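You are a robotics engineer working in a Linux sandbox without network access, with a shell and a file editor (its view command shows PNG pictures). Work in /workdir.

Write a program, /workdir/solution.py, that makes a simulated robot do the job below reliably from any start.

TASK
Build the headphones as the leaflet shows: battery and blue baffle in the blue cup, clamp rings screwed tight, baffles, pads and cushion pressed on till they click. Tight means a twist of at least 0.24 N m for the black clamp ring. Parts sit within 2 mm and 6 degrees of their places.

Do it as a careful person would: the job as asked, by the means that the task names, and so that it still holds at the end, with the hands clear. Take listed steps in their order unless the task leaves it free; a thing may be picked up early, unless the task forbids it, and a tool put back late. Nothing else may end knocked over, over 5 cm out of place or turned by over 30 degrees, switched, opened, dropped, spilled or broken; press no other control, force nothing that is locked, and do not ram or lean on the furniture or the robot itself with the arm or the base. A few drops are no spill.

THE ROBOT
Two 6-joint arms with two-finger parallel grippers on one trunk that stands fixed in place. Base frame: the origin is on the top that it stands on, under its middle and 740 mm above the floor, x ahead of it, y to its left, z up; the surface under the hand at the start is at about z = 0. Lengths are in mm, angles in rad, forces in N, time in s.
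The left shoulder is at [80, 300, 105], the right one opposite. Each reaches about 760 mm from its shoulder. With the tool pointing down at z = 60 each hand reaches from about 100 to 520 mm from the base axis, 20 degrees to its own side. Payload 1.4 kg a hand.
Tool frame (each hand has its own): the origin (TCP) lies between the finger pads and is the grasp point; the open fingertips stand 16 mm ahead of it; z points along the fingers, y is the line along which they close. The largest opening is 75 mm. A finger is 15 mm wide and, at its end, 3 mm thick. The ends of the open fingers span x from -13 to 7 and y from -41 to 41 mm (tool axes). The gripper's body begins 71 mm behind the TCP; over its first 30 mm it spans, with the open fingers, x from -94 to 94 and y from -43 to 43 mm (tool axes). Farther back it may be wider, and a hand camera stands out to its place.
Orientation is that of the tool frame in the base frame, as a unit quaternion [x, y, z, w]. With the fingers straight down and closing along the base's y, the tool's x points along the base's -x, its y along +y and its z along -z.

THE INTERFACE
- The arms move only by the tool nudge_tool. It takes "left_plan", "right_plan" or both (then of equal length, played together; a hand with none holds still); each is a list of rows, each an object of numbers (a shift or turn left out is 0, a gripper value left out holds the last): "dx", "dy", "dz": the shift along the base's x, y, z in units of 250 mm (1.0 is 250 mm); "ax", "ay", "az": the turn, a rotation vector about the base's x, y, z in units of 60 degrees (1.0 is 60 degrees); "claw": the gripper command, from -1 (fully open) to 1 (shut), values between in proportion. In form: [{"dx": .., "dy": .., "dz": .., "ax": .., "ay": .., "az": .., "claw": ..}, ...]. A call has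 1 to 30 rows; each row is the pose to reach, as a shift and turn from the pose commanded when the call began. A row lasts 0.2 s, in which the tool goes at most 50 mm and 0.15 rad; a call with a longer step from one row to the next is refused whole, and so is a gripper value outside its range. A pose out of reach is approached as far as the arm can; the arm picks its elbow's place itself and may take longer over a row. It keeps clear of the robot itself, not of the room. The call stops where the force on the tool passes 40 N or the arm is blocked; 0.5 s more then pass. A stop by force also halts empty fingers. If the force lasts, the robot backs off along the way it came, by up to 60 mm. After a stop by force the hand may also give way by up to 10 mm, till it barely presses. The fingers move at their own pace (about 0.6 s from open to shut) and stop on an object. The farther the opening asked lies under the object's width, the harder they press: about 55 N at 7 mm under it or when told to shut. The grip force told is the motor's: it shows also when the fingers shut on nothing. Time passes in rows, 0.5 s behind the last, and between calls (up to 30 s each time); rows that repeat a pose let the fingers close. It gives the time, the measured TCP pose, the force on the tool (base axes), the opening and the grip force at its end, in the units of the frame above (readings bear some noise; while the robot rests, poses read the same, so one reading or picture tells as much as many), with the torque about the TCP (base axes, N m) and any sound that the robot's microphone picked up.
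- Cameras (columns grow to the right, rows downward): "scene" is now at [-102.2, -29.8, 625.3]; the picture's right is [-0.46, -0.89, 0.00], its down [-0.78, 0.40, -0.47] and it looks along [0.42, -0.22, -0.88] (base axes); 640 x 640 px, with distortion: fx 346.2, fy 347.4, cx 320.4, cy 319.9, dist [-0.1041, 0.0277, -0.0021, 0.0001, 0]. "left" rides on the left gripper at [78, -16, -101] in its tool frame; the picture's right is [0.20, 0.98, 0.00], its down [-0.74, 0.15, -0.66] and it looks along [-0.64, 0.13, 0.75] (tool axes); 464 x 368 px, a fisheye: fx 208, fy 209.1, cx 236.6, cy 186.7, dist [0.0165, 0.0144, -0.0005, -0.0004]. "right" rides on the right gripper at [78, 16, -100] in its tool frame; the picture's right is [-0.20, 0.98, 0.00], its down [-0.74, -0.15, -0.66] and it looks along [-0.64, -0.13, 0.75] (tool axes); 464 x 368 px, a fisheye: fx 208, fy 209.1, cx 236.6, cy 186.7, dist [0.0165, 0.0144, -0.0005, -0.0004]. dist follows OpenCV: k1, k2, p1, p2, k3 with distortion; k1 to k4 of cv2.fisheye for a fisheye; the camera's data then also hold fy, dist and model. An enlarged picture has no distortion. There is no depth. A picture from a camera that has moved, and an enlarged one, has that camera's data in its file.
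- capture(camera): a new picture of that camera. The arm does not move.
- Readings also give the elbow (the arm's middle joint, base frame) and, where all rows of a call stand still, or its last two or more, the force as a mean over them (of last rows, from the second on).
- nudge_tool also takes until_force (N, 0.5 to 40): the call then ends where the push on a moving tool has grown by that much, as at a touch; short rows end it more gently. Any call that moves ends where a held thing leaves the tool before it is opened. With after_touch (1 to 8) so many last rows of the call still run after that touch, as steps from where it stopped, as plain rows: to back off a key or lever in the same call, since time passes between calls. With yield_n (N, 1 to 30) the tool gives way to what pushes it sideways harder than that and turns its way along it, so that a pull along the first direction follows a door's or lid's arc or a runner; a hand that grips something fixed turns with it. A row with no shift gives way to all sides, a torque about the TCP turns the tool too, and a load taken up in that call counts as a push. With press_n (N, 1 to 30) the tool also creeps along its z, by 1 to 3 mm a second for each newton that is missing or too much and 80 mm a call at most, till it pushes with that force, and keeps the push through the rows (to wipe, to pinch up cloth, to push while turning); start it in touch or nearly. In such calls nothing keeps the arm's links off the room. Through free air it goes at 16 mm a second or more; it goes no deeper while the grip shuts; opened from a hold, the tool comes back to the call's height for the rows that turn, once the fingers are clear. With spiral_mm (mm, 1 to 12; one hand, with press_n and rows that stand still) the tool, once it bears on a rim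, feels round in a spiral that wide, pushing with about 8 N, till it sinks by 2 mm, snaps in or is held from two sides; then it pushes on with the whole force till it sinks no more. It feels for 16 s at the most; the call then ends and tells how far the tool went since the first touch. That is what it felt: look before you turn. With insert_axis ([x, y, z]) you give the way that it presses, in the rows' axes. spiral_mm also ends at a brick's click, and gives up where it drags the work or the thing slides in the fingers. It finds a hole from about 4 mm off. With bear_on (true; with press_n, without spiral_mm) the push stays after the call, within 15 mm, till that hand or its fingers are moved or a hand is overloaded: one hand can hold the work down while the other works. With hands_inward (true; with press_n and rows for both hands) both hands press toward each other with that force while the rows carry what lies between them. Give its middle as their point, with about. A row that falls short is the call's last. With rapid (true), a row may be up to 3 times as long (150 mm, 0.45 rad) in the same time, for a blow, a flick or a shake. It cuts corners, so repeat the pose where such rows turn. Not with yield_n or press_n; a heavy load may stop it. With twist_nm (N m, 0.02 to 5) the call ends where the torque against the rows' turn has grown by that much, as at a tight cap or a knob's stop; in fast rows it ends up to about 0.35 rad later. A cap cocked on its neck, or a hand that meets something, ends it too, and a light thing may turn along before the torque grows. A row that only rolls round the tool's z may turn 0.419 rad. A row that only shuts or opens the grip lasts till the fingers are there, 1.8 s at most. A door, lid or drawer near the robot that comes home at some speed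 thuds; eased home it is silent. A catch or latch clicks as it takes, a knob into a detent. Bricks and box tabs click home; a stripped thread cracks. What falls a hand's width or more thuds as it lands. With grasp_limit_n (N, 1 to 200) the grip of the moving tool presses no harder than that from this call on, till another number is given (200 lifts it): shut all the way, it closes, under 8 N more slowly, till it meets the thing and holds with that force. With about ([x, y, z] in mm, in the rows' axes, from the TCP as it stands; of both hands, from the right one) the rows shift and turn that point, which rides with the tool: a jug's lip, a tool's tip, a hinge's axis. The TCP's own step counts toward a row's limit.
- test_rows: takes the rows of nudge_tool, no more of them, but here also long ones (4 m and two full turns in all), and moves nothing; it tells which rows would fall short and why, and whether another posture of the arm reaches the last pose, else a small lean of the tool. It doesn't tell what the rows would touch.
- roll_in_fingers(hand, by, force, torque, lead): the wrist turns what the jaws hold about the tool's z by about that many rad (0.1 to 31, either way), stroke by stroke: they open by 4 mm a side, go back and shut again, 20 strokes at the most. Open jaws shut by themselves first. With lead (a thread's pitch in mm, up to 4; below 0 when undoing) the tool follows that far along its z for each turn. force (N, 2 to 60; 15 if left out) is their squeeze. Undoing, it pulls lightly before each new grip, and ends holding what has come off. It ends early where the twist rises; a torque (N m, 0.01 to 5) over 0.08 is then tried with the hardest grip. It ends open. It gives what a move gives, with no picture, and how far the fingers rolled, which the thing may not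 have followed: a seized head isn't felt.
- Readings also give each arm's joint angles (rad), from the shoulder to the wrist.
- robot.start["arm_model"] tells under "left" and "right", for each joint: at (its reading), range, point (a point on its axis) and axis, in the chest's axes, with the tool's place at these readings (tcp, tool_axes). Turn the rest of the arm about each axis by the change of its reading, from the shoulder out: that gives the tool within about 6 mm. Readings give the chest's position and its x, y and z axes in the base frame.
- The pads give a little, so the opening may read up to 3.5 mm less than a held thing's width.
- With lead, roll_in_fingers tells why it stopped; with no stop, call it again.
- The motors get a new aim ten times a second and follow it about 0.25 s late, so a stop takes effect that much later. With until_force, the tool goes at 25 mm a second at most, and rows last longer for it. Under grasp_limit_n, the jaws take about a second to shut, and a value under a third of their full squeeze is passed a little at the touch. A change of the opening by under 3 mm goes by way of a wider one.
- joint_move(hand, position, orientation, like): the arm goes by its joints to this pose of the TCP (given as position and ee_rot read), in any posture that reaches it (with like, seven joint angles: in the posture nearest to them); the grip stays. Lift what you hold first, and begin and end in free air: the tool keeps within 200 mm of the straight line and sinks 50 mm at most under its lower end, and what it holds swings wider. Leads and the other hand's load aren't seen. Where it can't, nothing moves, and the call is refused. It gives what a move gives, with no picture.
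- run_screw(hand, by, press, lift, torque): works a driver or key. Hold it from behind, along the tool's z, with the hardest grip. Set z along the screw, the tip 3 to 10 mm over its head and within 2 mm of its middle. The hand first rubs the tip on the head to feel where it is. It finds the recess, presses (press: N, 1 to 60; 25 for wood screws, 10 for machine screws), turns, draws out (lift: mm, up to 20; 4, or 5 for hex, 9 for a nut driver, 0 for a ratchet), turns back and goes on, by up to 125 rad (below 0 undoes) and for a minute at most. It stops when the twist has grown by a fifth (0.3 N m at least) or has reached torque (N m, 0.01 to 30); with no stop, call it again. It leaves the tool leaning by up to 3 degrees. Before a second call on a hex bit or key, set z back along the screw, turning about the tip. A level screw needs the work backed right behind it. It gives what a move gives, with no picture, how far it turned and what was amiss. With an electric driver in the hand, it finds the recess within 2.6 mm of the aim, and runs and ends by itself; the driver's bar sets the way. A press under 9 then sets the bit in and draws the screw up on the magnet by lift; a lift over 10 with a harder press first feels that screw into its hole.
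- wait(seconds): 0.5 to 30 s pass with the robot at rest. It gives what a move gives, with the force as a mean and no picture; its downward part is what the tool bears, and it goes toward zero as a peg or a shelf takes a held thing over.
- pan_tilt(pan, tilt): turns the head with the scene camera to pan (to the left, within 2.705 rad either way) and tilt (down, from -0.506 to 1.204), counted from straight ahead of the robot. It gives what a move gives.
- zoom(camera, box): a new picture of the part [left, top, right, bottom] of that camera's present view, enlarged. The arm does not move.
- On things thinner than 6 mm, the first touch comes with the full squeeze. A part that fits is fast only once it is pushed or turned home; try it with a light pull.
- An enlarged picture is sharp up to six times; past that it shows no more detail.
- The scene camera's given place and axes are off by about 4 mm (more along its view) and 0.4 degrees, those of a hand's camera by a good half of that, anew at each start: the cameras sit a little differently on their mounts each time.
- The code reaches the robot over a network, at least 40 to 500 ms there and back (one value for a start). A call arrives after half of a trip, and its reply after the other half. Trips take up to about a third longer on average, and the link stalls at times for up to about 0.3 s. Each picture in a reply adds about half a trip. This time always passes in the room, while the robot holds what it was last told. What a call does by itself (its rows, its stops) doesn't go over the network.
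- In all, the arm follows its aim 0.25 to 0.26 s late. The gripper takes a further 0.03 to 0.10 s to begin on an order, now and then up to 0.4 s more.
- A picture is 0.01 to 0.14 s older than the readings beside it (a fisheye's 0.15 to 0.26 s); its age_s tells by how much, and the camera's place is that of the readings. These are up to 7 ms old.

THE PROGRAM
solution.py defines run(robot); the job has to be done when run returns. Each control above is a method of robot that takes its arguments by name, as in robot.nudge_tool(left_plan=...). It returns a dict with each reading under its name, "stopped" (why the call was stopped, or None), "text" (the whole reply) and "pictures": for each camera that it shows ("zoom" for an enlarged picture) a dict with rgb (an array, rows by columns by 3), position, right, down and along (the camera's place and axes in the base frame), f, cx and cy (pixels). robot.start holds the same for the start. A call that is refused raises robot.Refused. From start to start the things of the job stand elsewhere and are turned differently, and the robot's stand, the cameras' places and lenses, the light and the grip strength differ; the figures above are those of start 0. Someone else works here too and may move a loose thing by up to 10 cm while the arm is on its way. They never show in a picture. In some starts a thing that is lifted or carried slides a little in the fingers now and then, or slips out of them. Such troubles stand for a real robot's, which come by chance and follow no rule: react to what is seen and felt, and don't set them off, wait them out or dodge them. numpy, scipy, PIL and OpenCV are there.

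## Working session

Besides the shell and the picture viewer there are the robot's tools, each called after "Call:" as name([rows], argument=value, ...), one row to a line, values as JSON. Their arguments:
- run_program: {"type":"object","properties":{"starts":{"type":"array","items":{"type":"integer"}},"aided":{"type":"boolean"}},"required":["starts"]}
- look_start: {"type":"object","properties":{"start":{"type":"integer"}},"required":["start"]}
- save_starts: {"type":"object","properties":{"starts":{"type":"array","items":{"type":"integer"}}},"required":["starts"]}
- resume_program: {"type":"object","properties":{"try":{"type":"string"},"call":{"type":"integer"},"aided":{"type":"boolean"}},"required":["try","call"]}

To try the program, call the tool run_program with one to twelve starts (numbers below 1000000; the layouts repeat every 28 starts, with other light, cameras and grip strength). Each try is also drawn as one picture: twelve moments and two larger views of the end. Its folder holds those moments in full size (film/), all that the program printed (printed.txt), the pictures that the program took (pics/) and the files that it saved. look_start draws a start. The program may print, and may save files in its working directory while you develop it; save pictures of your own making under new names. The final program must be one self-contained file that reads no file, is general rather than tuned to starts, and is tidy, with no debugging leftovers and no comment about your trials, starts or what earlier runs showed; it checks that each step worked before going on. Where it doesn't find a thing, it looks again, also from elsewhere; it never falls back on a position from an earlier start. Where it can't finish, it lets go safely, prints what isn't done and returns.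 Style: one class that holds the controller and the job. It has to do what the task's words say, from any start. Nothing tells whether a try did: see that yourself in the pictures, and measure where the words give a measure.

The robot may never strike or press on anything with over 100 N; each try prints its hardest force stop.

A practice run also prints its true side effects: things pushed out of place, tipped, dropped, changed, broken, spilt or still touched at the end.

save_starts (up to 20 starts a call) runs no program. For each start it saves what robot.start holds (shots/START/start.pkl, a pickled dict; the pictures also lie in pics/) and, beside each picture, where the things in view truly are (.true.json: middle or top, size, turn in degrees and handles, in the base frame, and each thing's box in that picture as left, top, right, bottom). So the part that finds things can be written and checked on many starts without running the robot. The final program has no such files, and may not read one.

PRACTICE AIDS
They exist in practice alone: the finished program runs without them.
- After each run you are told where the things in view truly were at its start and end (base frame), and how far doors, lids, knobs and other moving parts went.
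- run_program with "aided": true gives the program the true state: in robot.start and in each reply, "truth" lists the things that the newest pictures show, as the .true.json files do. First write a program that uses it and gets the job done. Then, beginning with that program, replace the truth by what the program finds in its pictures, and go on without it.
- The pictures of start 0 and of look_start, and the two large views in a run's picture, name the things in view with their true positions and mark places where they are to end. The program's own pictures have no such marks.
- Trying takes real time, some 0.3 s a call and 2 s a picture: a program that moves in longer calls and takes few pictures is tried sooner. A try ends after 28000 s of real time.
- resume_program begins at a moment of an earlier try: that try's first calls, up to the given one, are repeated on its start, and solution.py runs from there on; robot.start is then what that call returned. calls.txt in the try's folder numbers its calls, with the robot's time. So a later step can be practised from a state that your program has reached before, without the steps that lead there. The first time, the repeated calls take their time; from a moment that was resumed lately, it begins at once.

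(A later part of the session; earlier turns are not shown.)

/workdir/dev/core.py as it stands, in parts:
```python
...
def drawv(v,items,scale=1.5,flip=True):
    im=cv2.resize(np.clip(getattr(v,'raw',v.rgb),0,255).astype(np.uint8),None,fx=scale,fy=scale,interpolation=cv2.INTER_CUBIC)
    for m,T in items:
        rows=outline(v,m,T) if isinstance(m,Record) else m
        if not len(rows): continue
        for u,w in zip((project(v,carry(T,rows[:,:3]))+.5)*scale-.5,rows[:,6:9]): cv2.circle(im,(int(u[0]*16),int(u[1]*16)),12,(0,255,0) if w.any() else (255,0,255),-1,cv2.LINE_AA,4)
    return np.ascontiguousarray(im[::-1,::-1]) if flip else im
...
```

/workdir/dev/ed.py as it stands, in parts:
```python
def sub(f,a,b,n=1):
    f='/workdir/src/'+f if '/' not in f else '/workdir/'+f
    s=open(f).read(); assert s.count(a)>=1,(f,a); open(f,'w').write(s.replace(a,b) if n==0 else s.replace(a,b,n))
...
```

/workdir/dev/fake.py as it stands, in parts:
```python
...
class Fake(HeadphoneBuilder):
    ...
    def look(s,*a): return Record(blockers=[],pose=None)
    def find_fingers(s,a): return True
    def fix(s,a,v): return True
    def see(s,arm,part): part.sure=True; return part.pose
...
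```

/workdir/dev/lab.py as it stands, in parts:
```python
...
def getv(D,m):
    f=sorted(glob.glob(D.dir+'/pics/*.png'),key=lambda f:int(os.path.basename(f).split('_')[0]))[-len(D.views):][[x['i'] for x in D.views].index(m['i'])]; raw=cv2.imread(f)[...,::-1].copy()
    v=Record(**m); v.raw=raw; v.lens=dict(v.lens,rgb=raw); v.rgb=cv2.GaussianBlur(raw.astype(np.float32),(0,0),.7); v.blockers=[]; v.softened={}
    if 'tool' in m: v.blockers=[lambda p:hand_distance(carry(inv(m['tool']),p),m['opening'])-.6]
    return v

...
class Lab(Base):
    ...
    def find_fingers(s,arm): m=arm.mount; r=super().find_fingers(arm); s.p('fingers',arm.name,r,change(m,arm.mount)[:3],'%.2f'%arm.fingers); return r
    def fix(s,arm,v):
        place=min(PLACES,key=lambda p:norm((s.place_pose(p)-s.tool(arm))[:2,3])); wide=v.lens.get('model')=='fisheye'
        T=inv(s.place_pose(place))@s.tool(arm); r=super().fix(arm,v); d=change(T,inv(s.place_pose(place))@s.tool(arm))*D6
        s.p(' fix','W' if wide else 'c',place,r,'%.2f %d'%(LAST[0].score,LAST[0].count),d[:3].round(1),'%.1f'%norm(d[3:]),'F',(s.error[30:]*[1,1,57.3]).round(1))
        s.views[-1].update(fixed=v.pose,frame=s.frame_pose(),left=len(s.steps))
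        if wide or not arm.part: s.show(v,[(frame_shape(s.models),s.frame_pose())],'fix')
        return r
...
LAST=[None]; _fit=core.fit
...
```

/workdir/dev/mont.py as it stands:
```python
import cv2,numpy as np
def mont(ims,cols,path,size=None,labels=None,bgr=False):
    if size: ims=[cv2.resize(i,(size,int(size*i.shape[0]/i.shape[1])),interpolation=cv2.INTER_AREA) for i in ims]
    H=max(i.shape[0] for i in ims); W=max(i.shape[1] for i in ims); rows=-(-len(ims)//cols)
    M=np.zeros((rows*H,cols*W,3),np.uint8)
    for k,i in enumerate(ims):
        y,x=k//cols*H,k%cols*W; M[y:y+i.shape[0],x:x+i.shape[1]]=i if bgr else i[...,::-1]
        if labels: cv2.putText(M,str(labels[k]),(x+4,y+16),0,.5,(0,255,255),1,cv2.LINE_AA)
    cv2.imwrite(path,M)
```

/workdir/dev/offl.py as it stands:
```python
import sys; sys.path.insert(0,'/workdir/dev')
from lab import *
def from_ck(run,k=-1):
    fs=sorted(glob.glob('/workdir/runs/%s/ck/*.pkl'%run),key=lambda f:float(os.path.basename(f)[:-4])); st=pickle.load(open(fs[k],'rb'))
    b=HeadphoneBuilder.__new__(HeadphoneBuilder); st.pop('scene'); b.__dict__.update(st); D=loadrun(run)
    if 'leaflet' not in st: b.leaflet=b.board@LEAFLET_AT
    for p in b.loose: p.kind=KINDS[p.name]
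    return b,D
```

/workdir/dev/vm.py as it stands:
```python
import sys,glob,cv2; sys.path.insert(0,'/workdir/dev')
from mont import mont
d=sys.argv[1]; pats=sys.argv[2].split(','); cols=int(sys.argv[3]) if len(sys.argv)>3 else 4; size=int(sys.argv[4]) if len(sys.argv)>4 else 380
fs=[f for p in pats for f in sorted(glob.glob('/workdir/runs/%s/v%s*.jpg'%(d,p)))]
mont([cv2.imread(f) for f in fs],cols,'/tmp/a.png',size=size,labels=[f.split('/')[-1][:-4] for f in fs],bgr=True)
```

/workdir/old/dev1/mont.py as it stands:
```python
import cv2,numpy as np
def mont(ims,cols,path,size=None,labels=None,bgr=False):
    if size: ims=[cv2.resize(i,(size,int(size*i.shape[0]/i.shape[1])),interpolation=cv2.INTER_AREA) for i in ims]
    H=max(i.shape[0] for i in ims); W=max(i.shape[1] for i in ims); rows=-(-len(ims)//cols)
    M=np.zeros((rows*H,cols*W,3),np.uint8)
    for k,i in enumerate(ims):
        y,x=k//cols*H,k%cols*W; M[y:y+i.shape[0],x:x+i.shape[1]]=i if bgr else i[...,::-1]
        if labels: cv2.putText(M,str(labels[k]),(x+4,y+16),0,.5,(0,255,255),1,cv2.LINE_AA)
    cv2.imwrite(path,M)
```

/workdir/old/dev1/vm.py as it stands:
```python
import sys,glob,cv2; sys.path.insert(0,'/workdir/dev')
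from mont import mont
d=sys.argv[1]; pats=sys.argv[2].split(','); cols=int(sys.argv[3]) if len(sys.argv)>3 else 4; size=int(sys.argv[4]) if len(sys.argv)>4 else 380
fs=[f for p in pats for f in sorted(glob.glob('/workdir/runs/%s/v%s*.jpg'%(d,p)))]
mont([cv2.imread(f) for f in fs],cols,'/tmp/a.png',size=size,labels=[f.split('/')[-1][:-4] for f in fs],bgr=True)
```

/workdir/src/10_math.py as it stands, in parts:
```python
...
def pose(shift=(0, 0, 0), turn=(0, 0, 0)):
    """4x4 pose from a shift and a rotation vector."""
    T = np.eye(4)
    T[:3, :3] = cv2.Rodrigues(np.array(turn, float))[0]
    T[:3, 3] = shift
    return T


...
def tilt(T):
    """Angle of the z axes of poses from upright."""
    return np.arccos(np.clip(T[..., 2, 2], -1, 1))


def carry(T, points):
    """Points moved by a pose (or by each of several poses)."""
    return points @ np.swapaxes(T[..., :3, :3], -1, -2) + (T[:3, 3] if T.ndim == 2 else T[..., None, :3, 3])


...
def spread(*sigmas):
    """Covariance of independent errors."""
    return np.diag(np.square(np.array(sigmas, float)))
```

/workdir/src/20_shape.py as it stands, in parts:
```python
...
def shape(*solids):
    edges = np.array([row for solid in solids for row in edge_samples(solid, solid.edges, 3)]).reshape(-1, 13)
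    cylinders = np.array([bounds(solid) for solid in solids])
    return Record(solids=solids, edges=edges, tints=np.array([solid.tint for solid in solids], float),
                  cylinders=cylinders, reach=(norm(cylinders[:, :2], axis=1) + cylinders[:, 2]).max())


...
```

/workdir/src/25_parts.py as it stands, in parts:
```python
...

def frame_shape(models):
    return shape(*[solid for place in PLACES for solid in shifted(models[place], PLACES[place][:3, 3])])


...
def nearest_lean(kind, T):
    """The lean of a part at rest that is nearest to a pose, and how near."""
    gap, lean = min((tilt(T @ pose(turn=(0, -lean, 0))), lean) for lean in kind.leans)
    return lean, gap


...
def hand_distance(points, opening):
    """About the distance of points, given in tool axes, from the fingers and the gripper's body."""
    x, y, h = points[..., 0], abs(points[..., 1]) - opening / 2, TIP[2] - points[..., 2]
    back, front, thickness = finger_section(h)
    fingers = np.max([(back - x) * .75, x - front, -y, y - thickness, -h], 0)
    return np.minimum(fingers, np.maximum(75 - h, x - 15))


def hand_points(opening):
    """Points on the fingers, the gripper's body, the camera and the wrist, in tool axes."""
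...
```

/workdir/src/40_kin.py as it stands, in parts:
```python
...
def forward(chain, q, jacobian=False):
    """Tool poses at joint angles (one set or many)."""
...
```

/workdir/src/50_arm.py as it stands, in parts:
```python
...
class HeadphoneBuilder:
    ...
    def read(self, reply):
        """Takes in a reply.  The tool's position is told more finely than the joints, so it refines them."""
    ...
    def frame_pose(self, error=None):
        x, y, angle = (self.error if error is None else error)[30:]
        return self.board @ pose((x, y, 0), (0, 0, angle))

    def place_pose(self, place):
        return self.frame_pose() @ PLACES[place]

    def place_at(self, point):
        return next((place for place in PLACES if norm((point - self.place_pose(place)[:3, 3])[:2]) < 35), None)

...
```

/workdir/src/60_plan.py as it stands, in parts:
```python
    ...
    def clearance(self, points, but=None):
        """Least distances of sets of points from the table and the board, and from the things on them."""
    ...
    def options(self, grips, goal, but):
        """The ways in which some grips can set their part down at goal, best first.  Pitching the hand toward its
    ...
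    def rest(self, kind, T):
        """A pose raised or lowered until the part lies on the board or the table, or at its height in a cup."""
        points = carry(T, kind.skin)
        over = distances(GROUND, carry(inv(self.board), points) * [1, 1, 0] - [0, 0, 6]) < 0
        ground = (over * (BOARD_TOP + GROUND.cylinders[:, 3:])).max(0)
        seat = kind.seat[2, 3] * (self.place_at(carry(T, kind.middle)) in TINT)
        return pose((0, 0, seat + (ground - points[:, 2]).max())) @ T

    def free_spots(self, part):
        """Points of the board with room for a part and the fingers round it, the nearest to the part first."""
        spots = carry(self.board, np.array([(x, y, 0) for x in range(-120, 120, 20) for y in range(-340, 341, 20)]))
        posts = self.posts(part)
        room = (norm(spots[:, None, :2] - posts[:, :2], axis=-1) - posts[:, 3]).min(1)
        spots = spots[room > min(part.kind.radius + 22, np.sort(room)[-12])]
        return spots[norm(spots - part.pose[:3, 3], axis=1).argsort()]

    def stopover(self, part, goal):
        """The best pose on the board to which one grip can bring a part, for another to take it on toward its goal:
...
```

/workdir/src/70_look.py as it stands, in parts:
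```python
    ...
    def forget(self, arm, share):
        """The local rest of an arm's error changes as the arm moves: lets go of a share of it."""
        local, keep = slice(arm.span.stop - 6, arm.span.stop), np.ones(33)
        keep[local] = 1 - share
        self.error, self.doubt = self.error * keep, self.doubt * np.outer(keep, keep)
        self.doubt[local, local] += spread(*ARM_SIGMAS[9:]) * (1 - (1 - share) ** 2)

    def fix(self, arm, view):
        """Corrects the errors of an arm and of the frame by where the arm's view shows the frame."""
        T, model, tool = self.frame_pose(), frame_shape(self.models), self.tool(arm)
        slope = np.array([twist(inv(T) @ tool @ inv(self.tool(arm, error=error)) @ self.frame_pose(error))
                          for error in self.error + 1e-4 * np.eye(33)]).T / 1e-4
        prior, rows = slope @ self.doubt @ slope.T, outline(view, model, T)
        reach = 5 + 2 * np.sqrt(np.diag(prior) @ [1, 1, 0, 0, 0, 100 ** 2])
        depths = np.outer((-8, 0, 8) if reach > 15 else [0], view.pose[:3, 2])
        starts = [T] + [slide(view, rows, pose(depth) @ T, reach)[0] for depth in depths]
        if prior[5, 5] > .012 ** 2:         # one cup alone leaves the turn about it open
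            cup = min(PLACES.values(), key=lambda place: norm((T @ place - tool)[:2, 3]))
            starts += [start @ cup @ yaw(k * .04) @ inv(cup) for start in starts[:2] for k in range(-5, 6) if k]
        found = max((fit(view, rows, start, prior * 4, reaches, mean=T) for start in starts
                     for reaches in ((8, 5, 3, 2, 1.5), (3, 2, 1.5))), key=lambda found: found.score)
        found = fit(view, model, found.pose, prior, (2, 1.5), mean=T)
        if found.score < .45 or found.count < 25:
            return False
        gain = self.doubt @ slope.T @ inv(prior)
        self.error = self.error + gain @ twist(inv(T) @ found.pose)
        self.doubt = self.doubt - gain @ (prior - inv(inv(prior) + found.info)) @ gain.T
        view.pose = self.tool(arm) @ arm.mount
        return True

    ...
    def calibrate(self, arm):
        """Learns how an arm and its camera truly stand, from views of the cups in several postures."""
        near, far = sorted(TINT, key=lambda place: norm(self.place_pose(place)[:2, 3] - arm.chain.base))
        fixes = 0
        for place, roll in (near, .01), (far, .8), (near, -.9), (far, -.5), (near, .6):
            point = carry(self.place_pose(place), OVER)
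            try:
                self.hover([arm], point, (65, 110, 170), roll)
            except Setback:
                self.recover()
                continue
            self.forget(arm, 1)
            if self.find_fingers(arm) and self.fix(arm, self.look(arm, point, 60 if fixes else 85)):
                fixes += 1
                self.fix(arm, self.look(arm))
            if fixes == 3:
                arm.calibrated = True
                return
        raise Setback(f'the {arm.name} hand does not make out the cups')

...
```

View /tmp/a.png

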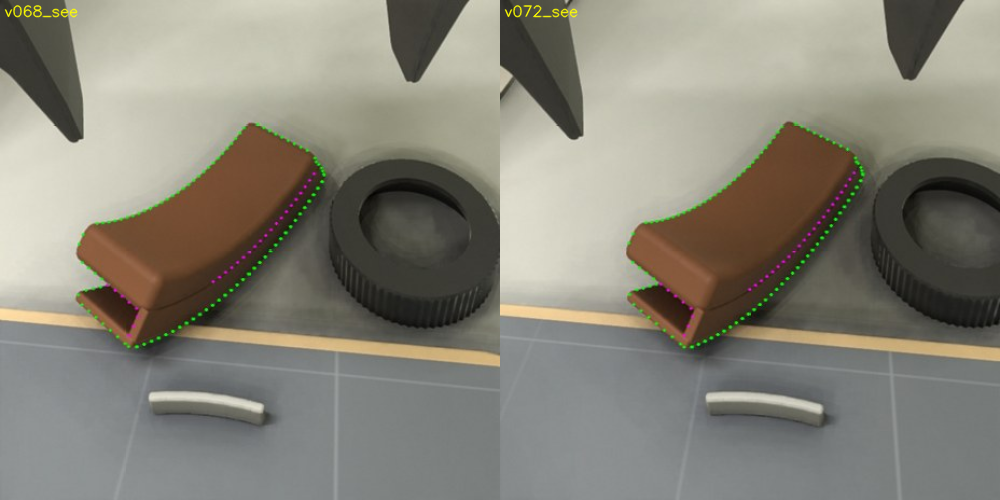

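```bash
cd /workdir && export PYTHONPATH=$PYTHONPATH:dev; cat > /tmp/a.py <<'E'
from offl import *
b,D=from_ck('032_start100')
m=[m for m in D.views if m['i']==87][0]; b.error=m['error']
for a,q in zip(b.arms,m['qs']): a.q=q
p=[p for p in b.loose if p.name=='cushion'][0]; p.pose=b.rest(p.kind,m['found']); K=p.kind
print(nearest_lean(K,p.pose),p.pose.round(2))
for alone in (0,1):
  if alone: b.loose=[p]
  spots=b.free_spots(p); spots=spots[np.linspace(0,len(spots)-1,14).astype(int)]
  grips=b.grips(K,p.pose,p)
  print(len(grips),[(g.arm.name,g.costs.min().round(1),len(g.holds)) for g in grips])
  for lean in -.4,-.5,-.6,-.68:
    turn=pose(turn=(0,lean,0)); best=[]
    for spot in spots:
        for k in range(8):
            T=b.rest(K,pose(spot)@yaw(k*pi/4)@pose(-carry(turn,K.middle))@turn)
            o=b.options(grips,pose((0,0,1.5))@T,p)
            if o: best.append(round(o[0].cost,1))
    print(alone,lean,sorted(best)[:8])
    T=b.rest(K,pose(spots[0])@pose(-carry(turn,K.middle))@turn); g=grips[0]
    P=pose((0,0,1.5))@T@g.holds[:,0]; print(b.clearance(carry(P,hand_points(34)),p)[0].round(1),tilt(T@g.grip))
E
python3 /tmp/a.py
```

```text
(-1.5707963267948966, np.float64(0.021028190861043235)) [[  -0.     -1.      0.05  395.83]
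 [   0.02   -0.05   -1.   -167.7 ]
 [   1.      0.      0.02   34.85]
 [   0.      0.      0.      1.  ]]
1 [('right', np.float64(0.0), 5)]
0 -0.4 []
[ 1.6  1.6  0.6 -1.6 -4.5] 1.1707963267948966
0 -0.5 [np.float64(7.4), np.float64(7.4), np.float64(7.6), np.float64(7.6), np.float64(7.6), np.float64(7.7), np.float64(7.7), np.float64(7.7)]
[ 2.8  2.8  2.8  2.8 -1.5] 1.0707963267948966
0 -0.6 [np.float64(6.1), np.float64(6.1), np.float64(6.1), np.float64(6.1), np.float64(6.1), np.float64(6.1), np.float64(6.5), np.float64(6.6)]
[3.9 3.9 3.9 3.9 0.6] 0.9707963267948966
0 -0.68 [np.float64(5.0), np.float64(5.0), np.float64(5.0), np.float64(5.0), np.float64(5.2), np.float64(5.2), np.float64(5.2), np.float64(5.2)]
[4.8 4.8 4.8 4.8 2.2] 0.8907963267948965
1 [('right', np.float64(0.0), 5)]
1 -0.4 []
[ 1.6  1.6  0.6 -1.6 -4.5] 1.1707963267948966
1 -0.5 [np.float64(7.2), np.float64(7.3), np.float64(7.3), np.float64(7.3), np.float64(7.4), np.float64(7.4), np.float64(7.6), np.float64(8.1)]
[ 2.8  2.8  2.8  2.8 -1.5] 1.0707963267948966
1 -0.6 [np.float64(5.9), np.float64(5.9), np.float64(6.0), np.float64(6.0), np.float64(6.0), np.float64(6.1), np.float64(6.1), np.float64(6.3)]
[3.9 3.9 3.9 3.9 0.6] 0.9707963267948966
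1 -0.68 [np.float64(5.0), np.float64(5.0), np.float64(5.1), np.float64(5.1), np.float64(5.1), np.float64(5.1), np.float64(5.2), np.float64(5.2)]
[4.8 4.8 4.8 4.8 2.2] 0.8907963267948965
```

```bash
cd /workdir && export PYTHONPATH=$PYTHONPATH:dev; cat > /tmp/a.py <<'E'
from offl import *
b,D=from_ck('032_start100')
m=[m for m in D.views if m['i']==87][0]; b.error=m['error']
for a,q in zip(b.arms,m['qs']): a.q=q
p=[p for p in b.loose if p.name=='cushion'][0]; p.pose=b.rest(p.kind,m['found']); K=p.kind
goal=b.place_pose('band')@K.seat
print(b.board[:3,3],b.leaflet[:3,3])
for alone in (0,1):
  if alone: b.loose=[p]
  t=time.time(); s=b.stopover(p,goal); print(alone,s.cost,s.pose.round(2),time.time()-t)
  spots=b.free_spots(p); spots=spots[np.linspace(0,len(spots)-1,14).astype(int)]
  grips=b.grips(K,p.pose,p); turn=pose(turn=(0,-.5,0))
  for spot in spots:
    row=[]
    for k in range(8):
            T=b.rest(K,pose(spot)@yaw(k*pi/4)@pose(-carry(turn,K.middle))@turn); L=b.rest(K,pose(spot)@yaw(k*pi/4)@pose(-K.middle))
            o=b.options(grips,pose((0,0,1.5))@T,p); o2=b.options(b.grips(K,L,p),goal,p)
            row.append('%3s/%3s'%('%.0f'%o[0].cost if o else '-','%.0f'%o2[0].cost if o2 else '-'))
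    print(spot[:2].round(),*row)
E
python3 /tmp/a.py
```

```text
[355.92 154.59  12.  ] [528.91 151.89   0.  ]
0 0.16828452991473986 [[  -0.     -1.      0.05  393.84]
 [   0.02   -0.05   -1.   -169.92]
 [   1.      0.      0.02   34.85]
 [   0.      0.      0.      1.  ]] 4.401776313781738
[ 395. -166.]   -/ 27   -/  -   -/  -   8/  -   8/  -   8/  -   -/  -   -/  -
[ 395. -166.]   -/ 27   -/  -   -/  -   8/  -   8/  -   8/  -   -/  -   -/  -
[ 395. -186.]   -/  -   -/  -  17/  -   8/  -   8/  -  10/  -   -/  -   -/  -
[ 395. -146.]   -/ 20   -/ 29   -/  -   8/  -   8/  -   9/  -   -/  -   -/  -
[ 415. -146.]   -/ 22   -/ 29   -/  -  11/  -   7/  -   8/  -   -/  -   -/  -
[ 415. -146.]   -/ 22   -/ 29   -/  -  11/  -   7/  -   8/  -   -/  -   -/  -
[397. 434.]   -/  1   -/  2   -/  2   -/  2   -/  2   -/  1   -/  1   -/  1
[397. 454.]   -/  1   -/  2   -/  2   -/  2   -/  2   -/  1   -/  1   -/  2
[397. 474.]   -/  2   -/  2   -/  2   -/  2   -/  2   -/  1   -/  2   -/  2
[397. 474.]   -/  2   -/  2   -/  2   -/  2   -/  2   -/  1   -/  2   -/  2
[417. 474.]   -/  2   -/  2   -/  2   -/  2   -/  2   -/  2   -/  2   -/  3
[397. 494.]   -/  2   -/  2   -/  2   -/  2   -/  2   -/  1   -/  2   -/  2
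[417. 494.]   -/  3   -/  2   -/  2   -/  2   -/  2   -/  2   -/  3   -/  4
[377. 495.]   -/  1   -/  2   -/  2   -/  2   -/  2   -/  1   -/  1   -/  2
1 12.494067006926565 [[ -0.62   0.71   0.34 324.65]
 [ -0.62  -0.71   0.34 -55.79]
 [  0.48   0.     0.88  21.42]
 [  0.     0.     0.     1.  ]] 1.9219017028808594
[ 395. -166.]   -/ 27   -/  -   -/  -   7/  -   7/  -   8/  -   -/  -   -/  -
[ 355. -145.]   -/ 19   -/ 26   -/  -   7/  -   7/  -   9/  -   -/  -   -/  -
[ 335. -125.]   -/ 15   -/ 16   -/  9   8/  -   7/  -  10/  -   -/  -   -/  -
[355. -85.]   -/  7   -/  6   -/  5   8/  -   7/  7   8/  9   -/  -   -/  -
[455. -66.]   -/ 15   -/  9   -/ 15   9/  -   8/  -   8/  -   -/  -   -/  -
[335. -45.]   -/  3   -/  3   -/  3  17/  2   8/  4   8/  4   -/  5   -/  3
[417. 334.]   -/  1   -/  2   -/  2   -/  2   -/  2  26/  1   -/  1   -/  1
[317. 355.]   -/  1   -/  2   -/  2   -/  2   -/  2   -/  1   -/  1   -/  1
[337. 375.]   -/  1   -/  2   -/  2   -/  2   -/  2  26/  1  26/  1   -/  1
[317. 395.]   -/  1   -/  2   -/  2   -/  2   -/  2  30/  1  27/  1   -/  1
[417. 434.]   -/  2   -/  2   -/  2   -/  2   -/  2   -/  1   -/  2   -/  2
[437. 454.]   -/  2   -/  2   -/  2   -/  2   -/  2   -/  2   -/  3   -/  4
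[457. 474.]   -/  3   -/  2   -/  2   -/  2   -/  2   -/  3   -/  4   -/  4
[317. 495.]   -/  1   -/  2   -/  2   -/  2   -/  2   -/  1   -/  1   -/  1
```

```bash
cd /workdir && V=xxx dev/st 032_start108 'prepare' 60 150; V=xxx dev/st 032_start108 'battery' 40 170;  dev/st 032_start108 'felt' 40 170
```

```text
[0 0] STEP prepare cpu 1
[5 3] frame [358.38 70.25] 0.15 0.95
[12 14] frame [357.72 70.73] 0.16 0.93
[15 22] fingers left True [-5.48 -0.97 3.22] 0.93
[16 22] fix c blue True 0.82 267 [-4.4 14.6 -0.2] 3.0 F [0.1 -0.2 0 ]
[17 22] fix W blue True 0.62 253 [0.2 0 0.2] 0.3 F [0.1 -0.2 0.1]
[19 28] fingers left True [0 0 0.] 0.93
[20 28] fix c red True 0.88 286 [1.3 0.6 -2.8] 1.5 F [-0 -0.2 0.1]
[21 28] fix W red False 0.44 248 [0 0 0.] 0.0 F [-0 -0.2 0.1]
[23 34] fingers left True [0 0 0.] 0.93
[24 34] fix c blue True 0.97 335 [-6.8 2.9 0.8] 0.6 F [0.1 -0.3 -0.3]
[25 34] fix W blue True 0.47 263 [0.1 0 0 ] 0.2 F [0.1 -0.2 -0.2]
[31 49] fingers right True [0.43 0.11 0.21] 0.82
[32 49] fix c red True 0.89 267 [4.6 -5.6 -2.3] 3.9 F [0.1 -0.3 -0.1]
[33 49] fix W red True 0.75 333 [-0.3 0.1 -0.1] 0.2 F [0.2 -0.3 -0.2]
[36 55] fingers right True [0 0 0.] 0.82
[37 55] fix c blue True 0.97 281 [-2.2 -1.3 -1.1] 0.1 F [0.2 -0.2 -0.3]
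[38 55] fix W blue True 0.71 367 [-0 0.1 0 ] 0.1 F [0.2 -0.3 -0.3]
[41 62] fingers right True [0.06 0.1 0.14] 0.85
[42 62] fix c red True 0.96 331 [-1.2 0.9 0.5] 0.2 F [0.2 -0.3 -0.3]
[43 62] fix W red True 0.77 424 [-0.4 -0.2 0 ] 0.3 F [0.3 -0.3 -0.3]
[54 73] survey 7 views; missing {} [('felt', 1.17)]
[55 104] STEP assemble battery blue cpu 35
[60 114] see battery left 0.78 [0.3 1.1 -2.6 0.3 1.6 -8.4] tilt 0 dz -2.2
[60 114] option left cost 1.1 pick 0.1 pitch 0.00 at [229 221 17.] stop None
[62 117] see battery left 0.80 [0.3 -0.2 -2 0 0 0.3] tilt 0 dz -2.0
[68 125] held 0.71 [-0 -0 -1.6 -0 -1.4 0 ] 24.8
[71 128] fix W blue True 0.65 166 [-3.5 3.4 0.7] 0.2 F [0.2 -0.3 -0.3]
[72 128] fix c blue True 0.87 183 [-0.4 -0.1 -0.6] 0.2 F [0.2 -0.3 -0.3]
[72 128] off 0.71 [-0.8 0.9 12.2 -0.1 -0.1 -0.1]
[74 130] fix c blue True 0.86 169 [0.2 0.3 0.3] 0.1 F [0.2 -0.3 -0.3]
[74 130] off 0.68 [-1.4 1.6 6.1 0.4 0.4 -0.1]
[76 138] fix c blue True 0.88 172 [-1.3 0 0.1] 0.2 F [0.9 -0.4 -0.4]
[76 138] off 0.65 [-0.5 -0.3 3.5 -0.1 -0.1 0.2]
[79 147] fix c blue True 0.89 172 [0.2 0.1 0.1] 0.1 F [0.8 -0.4 -0.4]
[79 147] off 0.67 [0.8 -0.1 3.4 0.2 -0.2 -0 ]
[82 156] fix c blue True 0.87 168 [-0.3 -0.1 0 ] 0.1 F [0.9 -0.4 -0.4]
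[82 156] off 0.72 [0.9 -0.1 3.4 0 -0.4 0.1]
[85 164] fix c blue True 0.87 165 [-0.1 0.2 -0.3] 0.1 F [1 -0.5 -0.4]
[85 164] off 0.62 [-1 1.3 2.9 0.2 -0 -0 ]
[88 173] fix c blue True 0.87 170 [-0.5 -0.4 0.4] 0.1 F [1.2 -0.4 -0.5]
[88 173] off 0.73 [-0.5 -1.8 3.4 -0.3 0 0.2]
[89 175] SETBACK the battery does not go into its place []
[103 196] fix W blue True 0.63 282 [0.5 -2.3 1 ] 1.5 F [-0.4 -0.7 -1.8]
[104 196] fix c blue True 0.94 342 [-0.2 -0.7 -0.1] 0.1 F [-0.3 -0.5 -1.8]
[108 201] see battery left 0.81 [2.4 -0.6 -1.7 0.3 -0.4 0.2] tilt 0 dz -2.3
[108 201] option left cost 1.0 pick 0.0 pitch 0.00 at [339 229 17.] stop None
[110 204] see battery left 0.81 [-1.2 -0.2 -1.5 0 0 -0.1] tilt 0 dz -1.5
[114 209] held 0.68 [-0.1 0.1 -1.1 -0.1 -1.5 0.5] 25.0
[117 213] fix W blue True 0.65 160 [1.4 1.9 0.1] 0.1 F [-0.7 -1 -1.8]
[118 213] fix c blue True 0.86 181 [0 0.4 -0.5] 0.1 F [-0.7 -1.1 -1.8]
[118 213] off 0.71 [0.4 3.9 13 0.3 -0 -0.2]
[120 216] fix c blue True 0.88 179 [0.3 1.1 -0.1] 0.1 F [-0.8 -1.2 -1.8]
[120 216] off 0.76 [-1.2 1.2 8.2 0.1 0.3 -0.2]
[122 224] fix c blue True 0.87 167 [0.2 0.2 0.1] 0.1 F [-0.9 -1.3 -1.7]
[122 224] off 0.70 [0.7 -0.2 3 0 -0.3 -0 ]
[125 233] fix c blue True 0.89 169 [-0.2 0.1 0.1] 0.1 F [-0.8 -1.4 -1.7]
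[125 233] off 0.68 [-1 1.1 2.6 0.2 -0 0.1]
[128 242] fix c blue True 0.89 170 [-0.1 -0.3 -0 ] 0.1 F [-0.7 -1.3 -1.8]
[128 242] off 0.65 [-0.7 0.4 2.5 0.3 0.1 0.3]
[131 251] fix c blue True 0.88 171 [-0.2 -0.2 0.1] 0.1 F [-0.6 -1.2 -1.8]
[131 251] off 0.67 [0.7 -1 3.4 -0 -0.1 -0.1]
[317 582] STEP assemble felt red cpu 63
[324 601] see felt right 0.92 [-8.5 1.8 0.7 -3.5 -2 0 ] tilt 0 dz 2.2
[332 624] see felt right 0.91 [0.5 0.7 2.1 -0 -0 0 ] tilt 0 dz 2.1
[332 624] option right cost 2.9 pick 1.8 pitch 0.20 at [2 -138 4.] stop None
[334 626] see felt right 0.90 [-0.4 -0.2 2 -0 0 -0 ] tilt 0 dz 1.9
[340 634] held 0.88 [-0.2 0 -0.6 -0.1 0.2 0.3] 42.0
[340 634] SETBACK no way for the arm to get there ['insert', 'bring']
[368 694] see felt right 0.95 [0.1 0.4 -0.5 -0.3 -0.8 0 ] tilt 0 dz -1.4
[368 694] option right cost 0.3 pick 0.0 pitch 0.00 at [356 -149 16.] stop None
[370 697] see felt right 0.94 [0.2 0.1 -1.6 -0 0 -0 ] tilt 0 dz -1.6
[374 702] held 0.98 [-0.4 0 -1.4 0.8 0.3 0 ] 42.0
[377 707] fix W red False 0.32 90 [0 0 0.] 0.0 F [-6.4 -6.5 -5.9]
[378 707] fix c red False 0.23 68 [0 0 0.] 0.0 F [-6.4 -6.5 -5.9]
[378 707] SETBACK the place of the felt is not to be made out ['insert', 'sight']
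[403 754] see felt right 0.95 [-0.5 0.6 -0.2 0.1 -1 0 ] tilt 0 dz -1.3
[403 754] option right cost 0.2 pick 0.0 pitch 0.00 at [237 -90 16.] stop None
[405 756] see felt right 0.96 [0.3 0.1 -1.4 -0 0 -0 ] tilt 0 dz -1.4
[410 764] held 0.98 [0.5 0.1 0.2 -0.2 0.2 0.2] 41.8
[414 767] off 0.96 [-6.7 -1.4 20.1 -0.1 -0.2 -0 ]
[416 770] off 1.00 [-0.5 2.2 14.1 0.2 -0.2 0 ]
[419 781] off 0.89 [-0.4 -0.6 -2.3 -0.1 0.1 0 ]
[424 788] EXAMINE felt True 0.20 [-0.5 -1 -6.2 -0.8 0.1 0 ] [([287, -2, 22], 0)]
[425 790] STEP assemble felt blue cpu 86
[430 802] see felt left 1.00 [1.4 12.3 -1.2 0.4 -0.5 -0 ] tilt 0 dz -1.0
[430 802] SETBACK no way for the arm to get there ['approach', 'approach']
[431 807] ! nudge_tool None {'left hand out of reach, approached as far as the arm can': 'row 5 (row 5: joint 4 at its end (1 is at the shoulder); short by 4.0 mm and 0.0
[435 813] see felt left 1.00 [-1.2 0.5 -0.4 -0 0 0 ] tilt 0 dz -0.4
[435 813] SETBACK no way for the arm to get there ['approach', 'approach']
[436 818] ! nudge_tool None {'left hand out of reach, approached as far as the arm can': 'row 5 (row 5: joint 4 at its end (1 is at the shoulder); short by 4.0 mm and 0.0
[440 823] see felt left 0.98 [-0.1 0.4 -0.4 0 -0 0 ] tilt 0 dz -0.4
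[440 823] SETBACK no way for the arm to get there ['approach', 'approach']
[441 828] ! nudge_tool None {'left hand out of reach, approached as far as the arm can': 'row 5 (row 5: joint 4 at its end (1 is at the shoulder); short by 5.0 mm and 0.0
[445 833] see felt left 1.00 [0 -0.4 -0.8 -0 0 0 ] tilt 0 dz -0.8
[445 833] SETBACK no way for the arm to get there ['approach', 'approach']
[446 838] ! nudge_tool None {'left hand out of reach, approached as far as the arm can': 'row 5 (row 5: joint 4 at its end (1 is at the shoulder); short by 4.0 mm and 0.0
[450 843] see felt left 1.00 [0.2 -0.3 -0.8 -0 -0 0 ] tilt 0 dz -0.8
[450 843] SETBACK no way for the arm to get there ['approach', 'approach']
[450 843] se(turn=(pi,0,0)))),'at',middle(part).round(),'stop',None if stop is None else stop[:3,3].round()); return r
 ~~~~~~~~~~~~~~~~^^^^^^^^^^^
 File "SRC", line 1407, in approach
```

```bash
cd /workdir && export PYTHONPATH=$PYTHONPATH:dev; python3 dev/vm.py 032_start108 016,017,020,021,024,025 3 520
```

```text
(no output)
```

View /tmp/a.png

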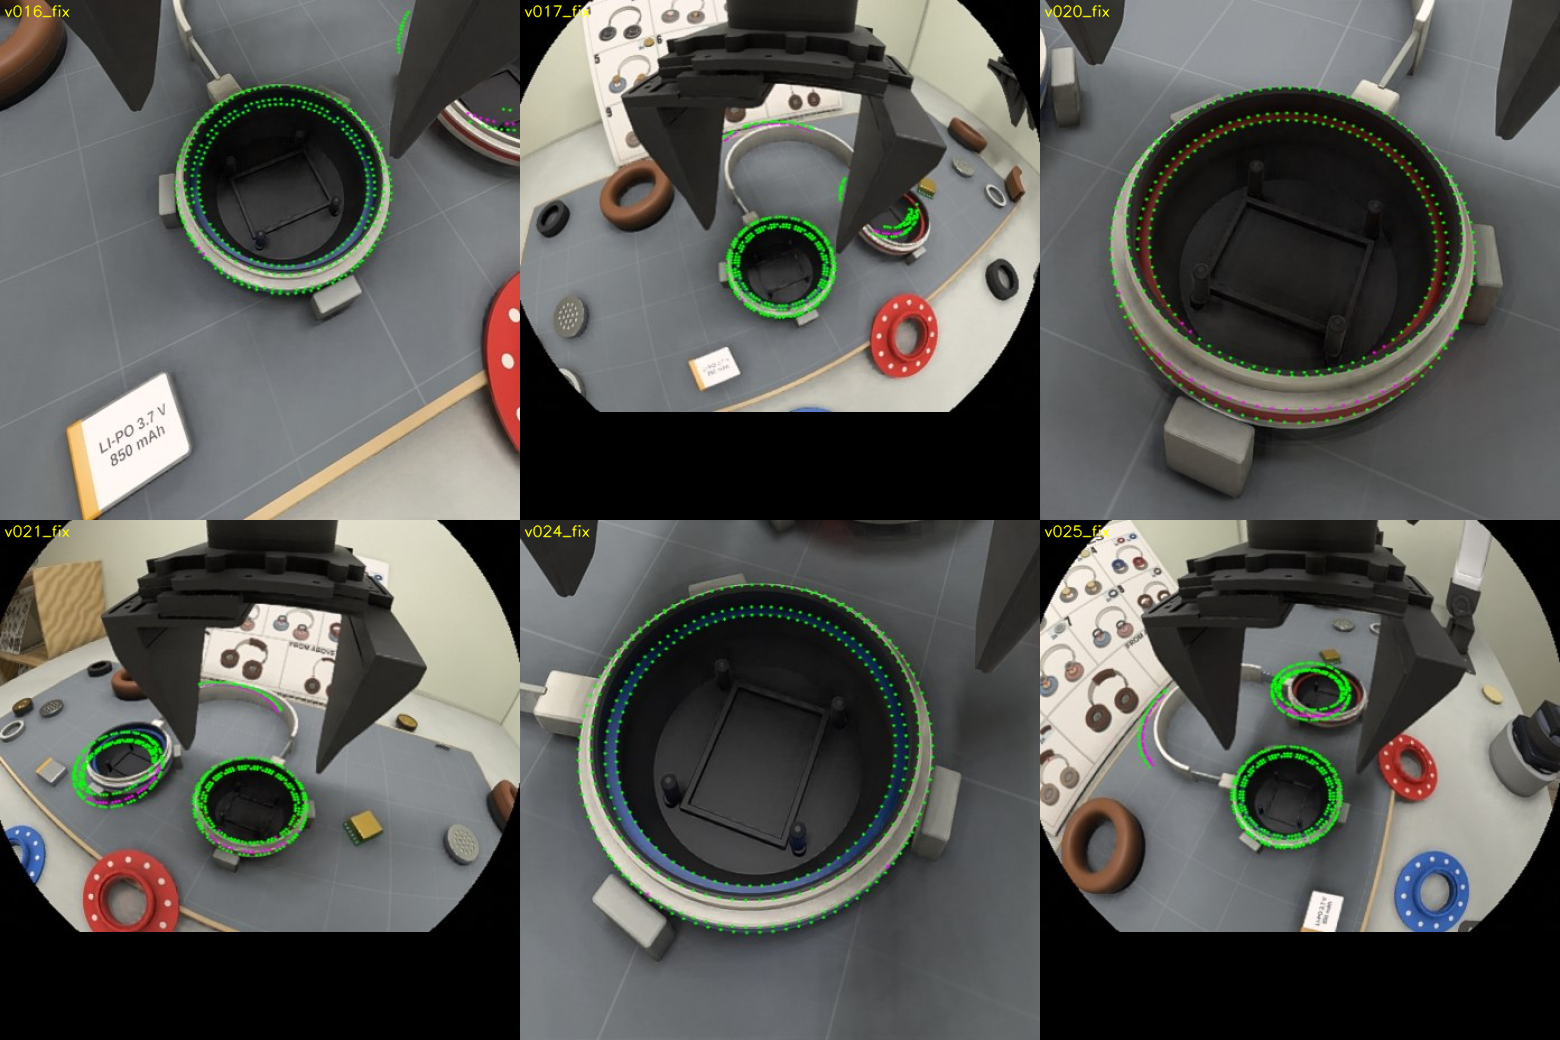

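```bash
cd /workdir && export PYTHONPATH=$PYTHONPATH:dev; cat dev/ed.py; cp -r src old/src_032; cat > /tmp/e.py <<'E'
from ed import *
sub('70_look','''    def fix(self, arm, view):
        """Corrects the errors of an arm and of the frame by where the arm's view shows the frame."""
        T, model, tool = self.frame_pose(), frame_shape(self.models), self.tool(arm)
''','''    def fix(self, arm, view, places=PLACES):
        """Corrects the errors of an arm and of the frame by where the arm's view shows some places of the frame."""
        T, model, tool = self.frame_pose(), frame_shape(self.models, places), self.tool(arm)
''')
sub('70_look','''        if prior[5, 5] > .012 ** 2:         # one cup alone leaves the turn about it open
''','''        if len(places) > 1 and prior[5, 5] > .012 ** 2:     # one cup alone leaves the turn about it open
''')
sub('70_look','''self.fix(arm, self.look(arm, point, 60 if fixes else 85)):
                fixes += 1
                self.fix(arm, self.look(arm))
''','''self.fix(arm, self.look(arm, point, 60 if fixes else 85), [place]):
                fixes += self.fix(arm, self.look(arm))
''')
sub('25_parts','''def frame_shape(models):
    return shape(*[solid for place in PLACES for''','''def frame_shape(models, places=PLACES):
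    return shape(*[solid for place in places for''')
E
python3 /tmp/e.py; sed -i 's/def fix(s,arm,v):/def fix(s,arm,v,*a):/; s/r=super().fix(arm,v)/r=super().fix(arm,v,*a)/' dev/lab.py; sed -i 's/def fix(s,a,v): return True/def fix(s,*a): return True/' dev/fake.py
cat > dev/tcal.py <<'E'
from offl import *
for run in sys.argv[1:]:
    b,D=from_ck(run,0); E0=b.error.copy(); b.models=dict(BARE); b.error=np.zeros(33); b.doubt=np.zeros((33,33)); b.doubt[30:,30:]=spread(1,1,.01); out=[]; n={}
    for a in b.arms:
        tie=np.eye(15); tie[6:9,:6]=-forward(a.chain,a.chain.at,True)[1][:3]; b.doubt[a.span,a.span]=tie@spread(*ARM_SIGMAS)@tie.T
    for m in D.views:
        if m['fn']!='calibrate': continue
        a=[a for a in b.arms if a.name==m['cam']][0]; a.q=m['q']; a.mount=m['mount']; a.opening=m['opening']; v=getv(D,m); wide=v.lens.get('model')=='fisheye'
        if not wide: b.forget(a,1)
        v.pose=b.tool(a)@a.mount; v.blockers=[lambda p,T=b.tool(a):hand_distance(carry(inv(T),p),75)-.6]
        r=b.fix(a,v,*([] if wide else [[b.place_at(m['point'])]])); out.append('%s%.2f%s'%('W' if wide else '',LAST[0].score,'' if r else '!'))
    print(run,*out,'J6',np.degrees([E0[5],b.error[5],E0[20],b.error[20]]).round(1),flush=True)
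E
export OMP_NUM_THREADS=1; time (ls runs | grep -E '^03[12]' | xargs -P 2 -n 6 python3 dev/tcal.py)
```

```text
def sub(f,a,b,n=1):
    f='/workdir/src/'+f if '/' not in f else '/workdir/'+f
    s=open(f).read(); assert s.count(a)>=1,(f,a); open(f,'w').write(s.replace(a,b) if n==0 else s.replace(a,b,n))
def between(f,a,b,new):
    f='/workdir/src/'+f if '/' not in f else '/workdir/'+f
    s=open(f).read(); i=s.index(a); j=s.index(b,i+1) if b else len(s); open(f,'w').write(s[:i]+new+s[j:])Traceback (most recent call last):
  File "/tmp/e.py", line 2, in <module>
    sub('70_look','''    def fix(self, arm, view):
    ~~~^^^^^^^^^^^^^^^^^^^^^^^^^^^^^^^^^^^^^^^^^^^
            """Corrects the errors of an arm and of the frame by where the arm's view shows the frame."""
            ^^^^^^^^^^^^^^^^^^^^^^^^^^^^^^^^^^^^^^^^^^^^^^^^^^^^^^^^^^^^^^^^^^^^^^^^^^^^^^^^^^^^^^^^^^^^^
    ...<3 lines>...
            T, model, tool = self.frame_pose(), frame_shape(self.models, places), self.tool(arm)
            ^^^^^^^^^^^^^^^^^^^^^^^^^^^^^^^^^^^^^^^^^^^^^^^^^^^^^^^^^^^^^^^^^^^^^^^^^^^^^^^^^^^^
    ''')
    ^^^^
  File "/workdir/dev/ed.py", line 3, in sub
    s=open(f).read(); assert s.count(a)>=1,(f,a); open(f,'w').write(s.replace(a,b) if n==0 else s.replace(a,b,n))
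      ~~~~^^^
FileNotFoundError: [Errno 2] No such file or directory: '/workdir/src/70_look'
Traceback (most recent call last):
  File "/workdir/dev/tcal.py", line 11, in <module>
    r=b.fix(a,v,*([] if wide else [[b.place_at(m['point'])]])); out.append('%s%.2f%s'%('W' if wide else '',LAST[0].score,'' if r else '!'))
TypeError: HeadphoneBuilder.fix() takes 3 positional arguments but 4 were given
Traceback (most recent call last):
  File "/workdir/dev/tcal.py", line 11, in <module>
    r=b.fix(a,v,*([] if wide else [[b.place_at(m['point'])]])); out.append('%s%.2f%s'%('W' if wide else '',LAST[0].score,'' if r else '!'))
TypeError: HeadphoneBuilder.fix() takes 3 positional arguments but 4 were given
Traceback (most recent call last):
  File "/workdir/dev/tcal.py", line 11, in <module>
    r=b.fix(a,v,*([] if wide else [[b.place_at(m['point'])]])); out.append('%s%.2f%s'%('W' if wide else '',LAST[0].score,'' if r else '!'))
TypeError: HeadphoneBuilder.fix() takes 3 positional arguments but 4 were given
Traceback (most recent call last):
  File "/workdir/dev/tcal.py", line 11, in <module>
    r=b.fix(a,v,*([] if wide else [[b.place_at(m['point'])]])); out.append('%s%.2f%s'%('W' if wide else '',LAST[0].score,'' if r else '!'))
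TypeError: HeadphoneBuilder.fix() takes 3 positional arguments but 4 were given

real	0m1.830s
user	0m2.986s
sys	0m0.234s
```

```bash
cd /workdir && export PYTHONPATH=$PYTHONPATH:dev; sed -i "s#f='/workdir/src/'+f if#f='/workdir/src/'+f.removesuffix('.py')+'.py' if#" dev/ed.py; python3 /tmp/e.py; export OMP_NUM_THREADS=1; time (ls runs | grep -E '^03[12]' | xargs -P 2 -n 6 python3 dev/tcal.py)
```

```text
031_start87 0.92 W0.78 0.96 W0.72 0.91 W0.69 0.87 W0.71 0.88 W0.70 0.94 W0.61 J6 [-1.4 -1.5 -0.9 -0.9]
031_start100 0.89 W0.63 0.82 W0.59 0.91 W0.61 0.94 W0.69 0.96 W0.73 0.94 W0.65 J6 [-2.9 -2.9  2.6  2.4]
031_start89 0.93 W0.82 0.94 W0.72 0.94 W0.75 0.90 W0.43! 0.98 W0.56 0.93 W0.53 J6 [-0.4 -0.4  3.6  4.1]
031_start101 0.95 W0.65 0.99 W0.67 0.94 W0.61 0.92 W0.77 0.92 W0.65 0.96 W0.65 J6 [0.3 0.3 3.1 3.7]
031_start91 0.85 W0.69 0.90 W0.63 0.95 W0.67 0.91 W0.81 0.91 W0.78 0.96 W0.76 J6 [ 0.2  0.1 -1.7 -1.7]
031_start105 0.90 W0.79 0.98 W0.70 0.92 W0.73 0.91 W0.79 0.89 W0.75 0.96 W0.69 J6 [-0.7 -0.8  0.4  0.1]
031_start95 0.86 0.96 0.86 W0.54 0.94 W0.56 0.94 W0.51 0.95 W0.76 0.95 W0.75 0.95 W0.71 J6 [ 0.8  0.4  1.3 -2. ]
031_start108 0.92 W0.72 0.11! W0.24! 0.96 W0.78 0.89 W0.71 0.96 W0.71 0.97 W0.76 J6 [1.7 3.8 2.  2.7]
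031_start96 0.95 W0.72 0.91 W0.66 0.94 W0.70 0.88 W0.74 0.97 W0.64 0.92 W0.59 J6 [1.5 1.5 1.6 1.4]
031_start110 0.85 W0.71 0.66 W0.75 0.97 W0.75 0.57 W0.40! 0.99 W0.63 0.91 W0.63 J6 [-1.5 -1.5  2.4  3.6]
031_start98 0.95 W0.79 0.89 W0.67 0.95 W0.59 0.89 W0.67 0.98 W0.65 0.90 W0.63 J6 [-0.8 -0.8  2.1  1.8]
031_start86 0.92 W0.74 0.95 W0.65 0.92 W0.73 0.87 W0.76 0.97 W0.62 0.92 W0.61 J6 [ 0.8  1.1 -1.9 -2. ]
032_start100 0.88 W0.65 0.83 W0.58 0.93 W0.64 0.95 W0.71 0.95 W0.74 0.94 W0.66 J6 [-2.9 -2.9  2.5  2.2]
032_start86 0.96 W0.80 0.92 W0.64 0.93 W0.71 0.89 W0.80 0.89 W0.70 0.97 W0.71 J6 [ 0.8  0.9 -1.5 -1.7]
032_start101 0.59 W0.39! 0.95 W0.75 0.94 W0.57 0.95 W0.75 0.94 W0.66 0.96 W0.63 J6 [0.4 0.7 3.  3.1]
032_start87 0.91 W0.79 0.96 W0.71 0.92 W0.63 0.87 W0.71 0.88 W0.69 0.93 W0.61 J6 [-1.3 -1.3 -0.9 -0.9]
032_start105 0.90 W0.81 0.98 W0.69 0.93 W0.74 0.94 W0.81 0.89 W0.73 0.95 W0.68 J6 [-0.8 -0.9  0.3  0.1]
032_start89 0.93 W0.84 0.94 W0.71 0.94 W0.74 0.57 W0.32! 0.97 W0.55 0.92 W0.53 J6 [-1.  -0.5  2.5  4.5]
032_start108 0.90 W0.69 0.11! W0.28! 0.96 W0.78 0.89 W0.72 0.97 W0.71 0.97 W0.77 J6 [1.5 4.  1.9 2.7]
032_start90 0.96 W0.73 0.89 W0.67 0.94 W0.66 0.91 W0.71 0.86 W0.61 0.96 W0.67 J6 [ 1.   1.  -2.2 -2.4]
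032_start110 0.85 W0.73 0.92 W0.77 0.94 W0.75 0.55 0.98 W0.68 0.95 W0.56 0.92 W0.71 J6 [-1.4 -1.6  2.8  3.3]
032_start95 0.85 0.95 W0.53 0.95 W0.49 0.94 W0.57 0.95 W0.78 0.97 W0.72 0.97 W0.69 J6 [ 0.1  0.1 -2.1 -1.9]
032_start44 0.92 W0.81 0.94 W0.76 0.96 W0.79 0.92 W0.69 0.96 W0.64 0.92 W0.55 J6 [-3.2 -3.2  2.8  2.3]
032_start98 0.95 W0.79 0.91 W0.67 0.95 W0.68 0.90 W0.66 0.67 W0.57 0.90 W0.61 J6 [-0.7 -0.7  1.8  1.6]
real	0m48.641s
user	1m30.640s
sys	0m3.683s
```

```bash
cd /workdir && export PYTHONPATH=$PYTHONPATH:dev; cat >> dev/tcal.py <<'E'
E
python3 - <<'E'
s=open('/workdir/dev/tcal.py').read()
s=s.replace("else '!'))\n","else '!'))\n        if os.environ.get('SHOW') and LAST[0].score<(.5 if wide else .8): cv2.imwrite('/tmp/cal_%s_%03d.jpg'%(run,m['i']),drawv(v,[(frame_shape(b.models),b.frame_pose())],1,v.rgb.shape[0]!=640)[...,::-1])\n")
open('/workdir/dev/tcal.py','w').write(s)
E
rm -f /tmp/cal_*; SHOW=1 python3 dev/tcal.py 032_start108 032_start101 032_start89 032_start98 031_start110 >/dev/null; ls /tmp/cal_*; python3 - <<'E'
import cv2,glob,numpy as np
fs=sorted(glob.glob('/tmp/cal_*.jpg')); ims=[]
for f in fs:
    im=cv2.imread(f); s=480/max(im.shape[:2]); im=cv2.resize(im,None,fx=s,fy=s,interpolation=cv2.INTER_AREA); c=np.zeros((480,480,3),np.uint8); c[:im.shape[0],:im.shape[1]]=im; cv2.putText(c,f[9:-4],(3,14),0,.5,(0,255,255),1); ims.append(c)
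while len(ims)%3: ims.append(ims[0]*0)
cv2.imwrite('/tmp/a.png',np.vstack([np.hstack(ims[i:i+3]) for i in range(0,len(ims),3)]))
E
```

```text
/tmp/cal_031_start110_021.jpg
/tmp/cal_031_start110_033.jpg
/tmp/cal_031_start110_034.jpg
/tmp/cal_032_start101_016.jpg
/tmp/cal_032_start101_017.jpg
/tmp/cal_032_start108_020.jpg
/tmp/cal_032_start108_021.jpg
/tmp/cal_032_start89_033.jpg
/tmp/cal_032_start89_034.jpg
/tmp/cal_032_start98_038.jpg
```

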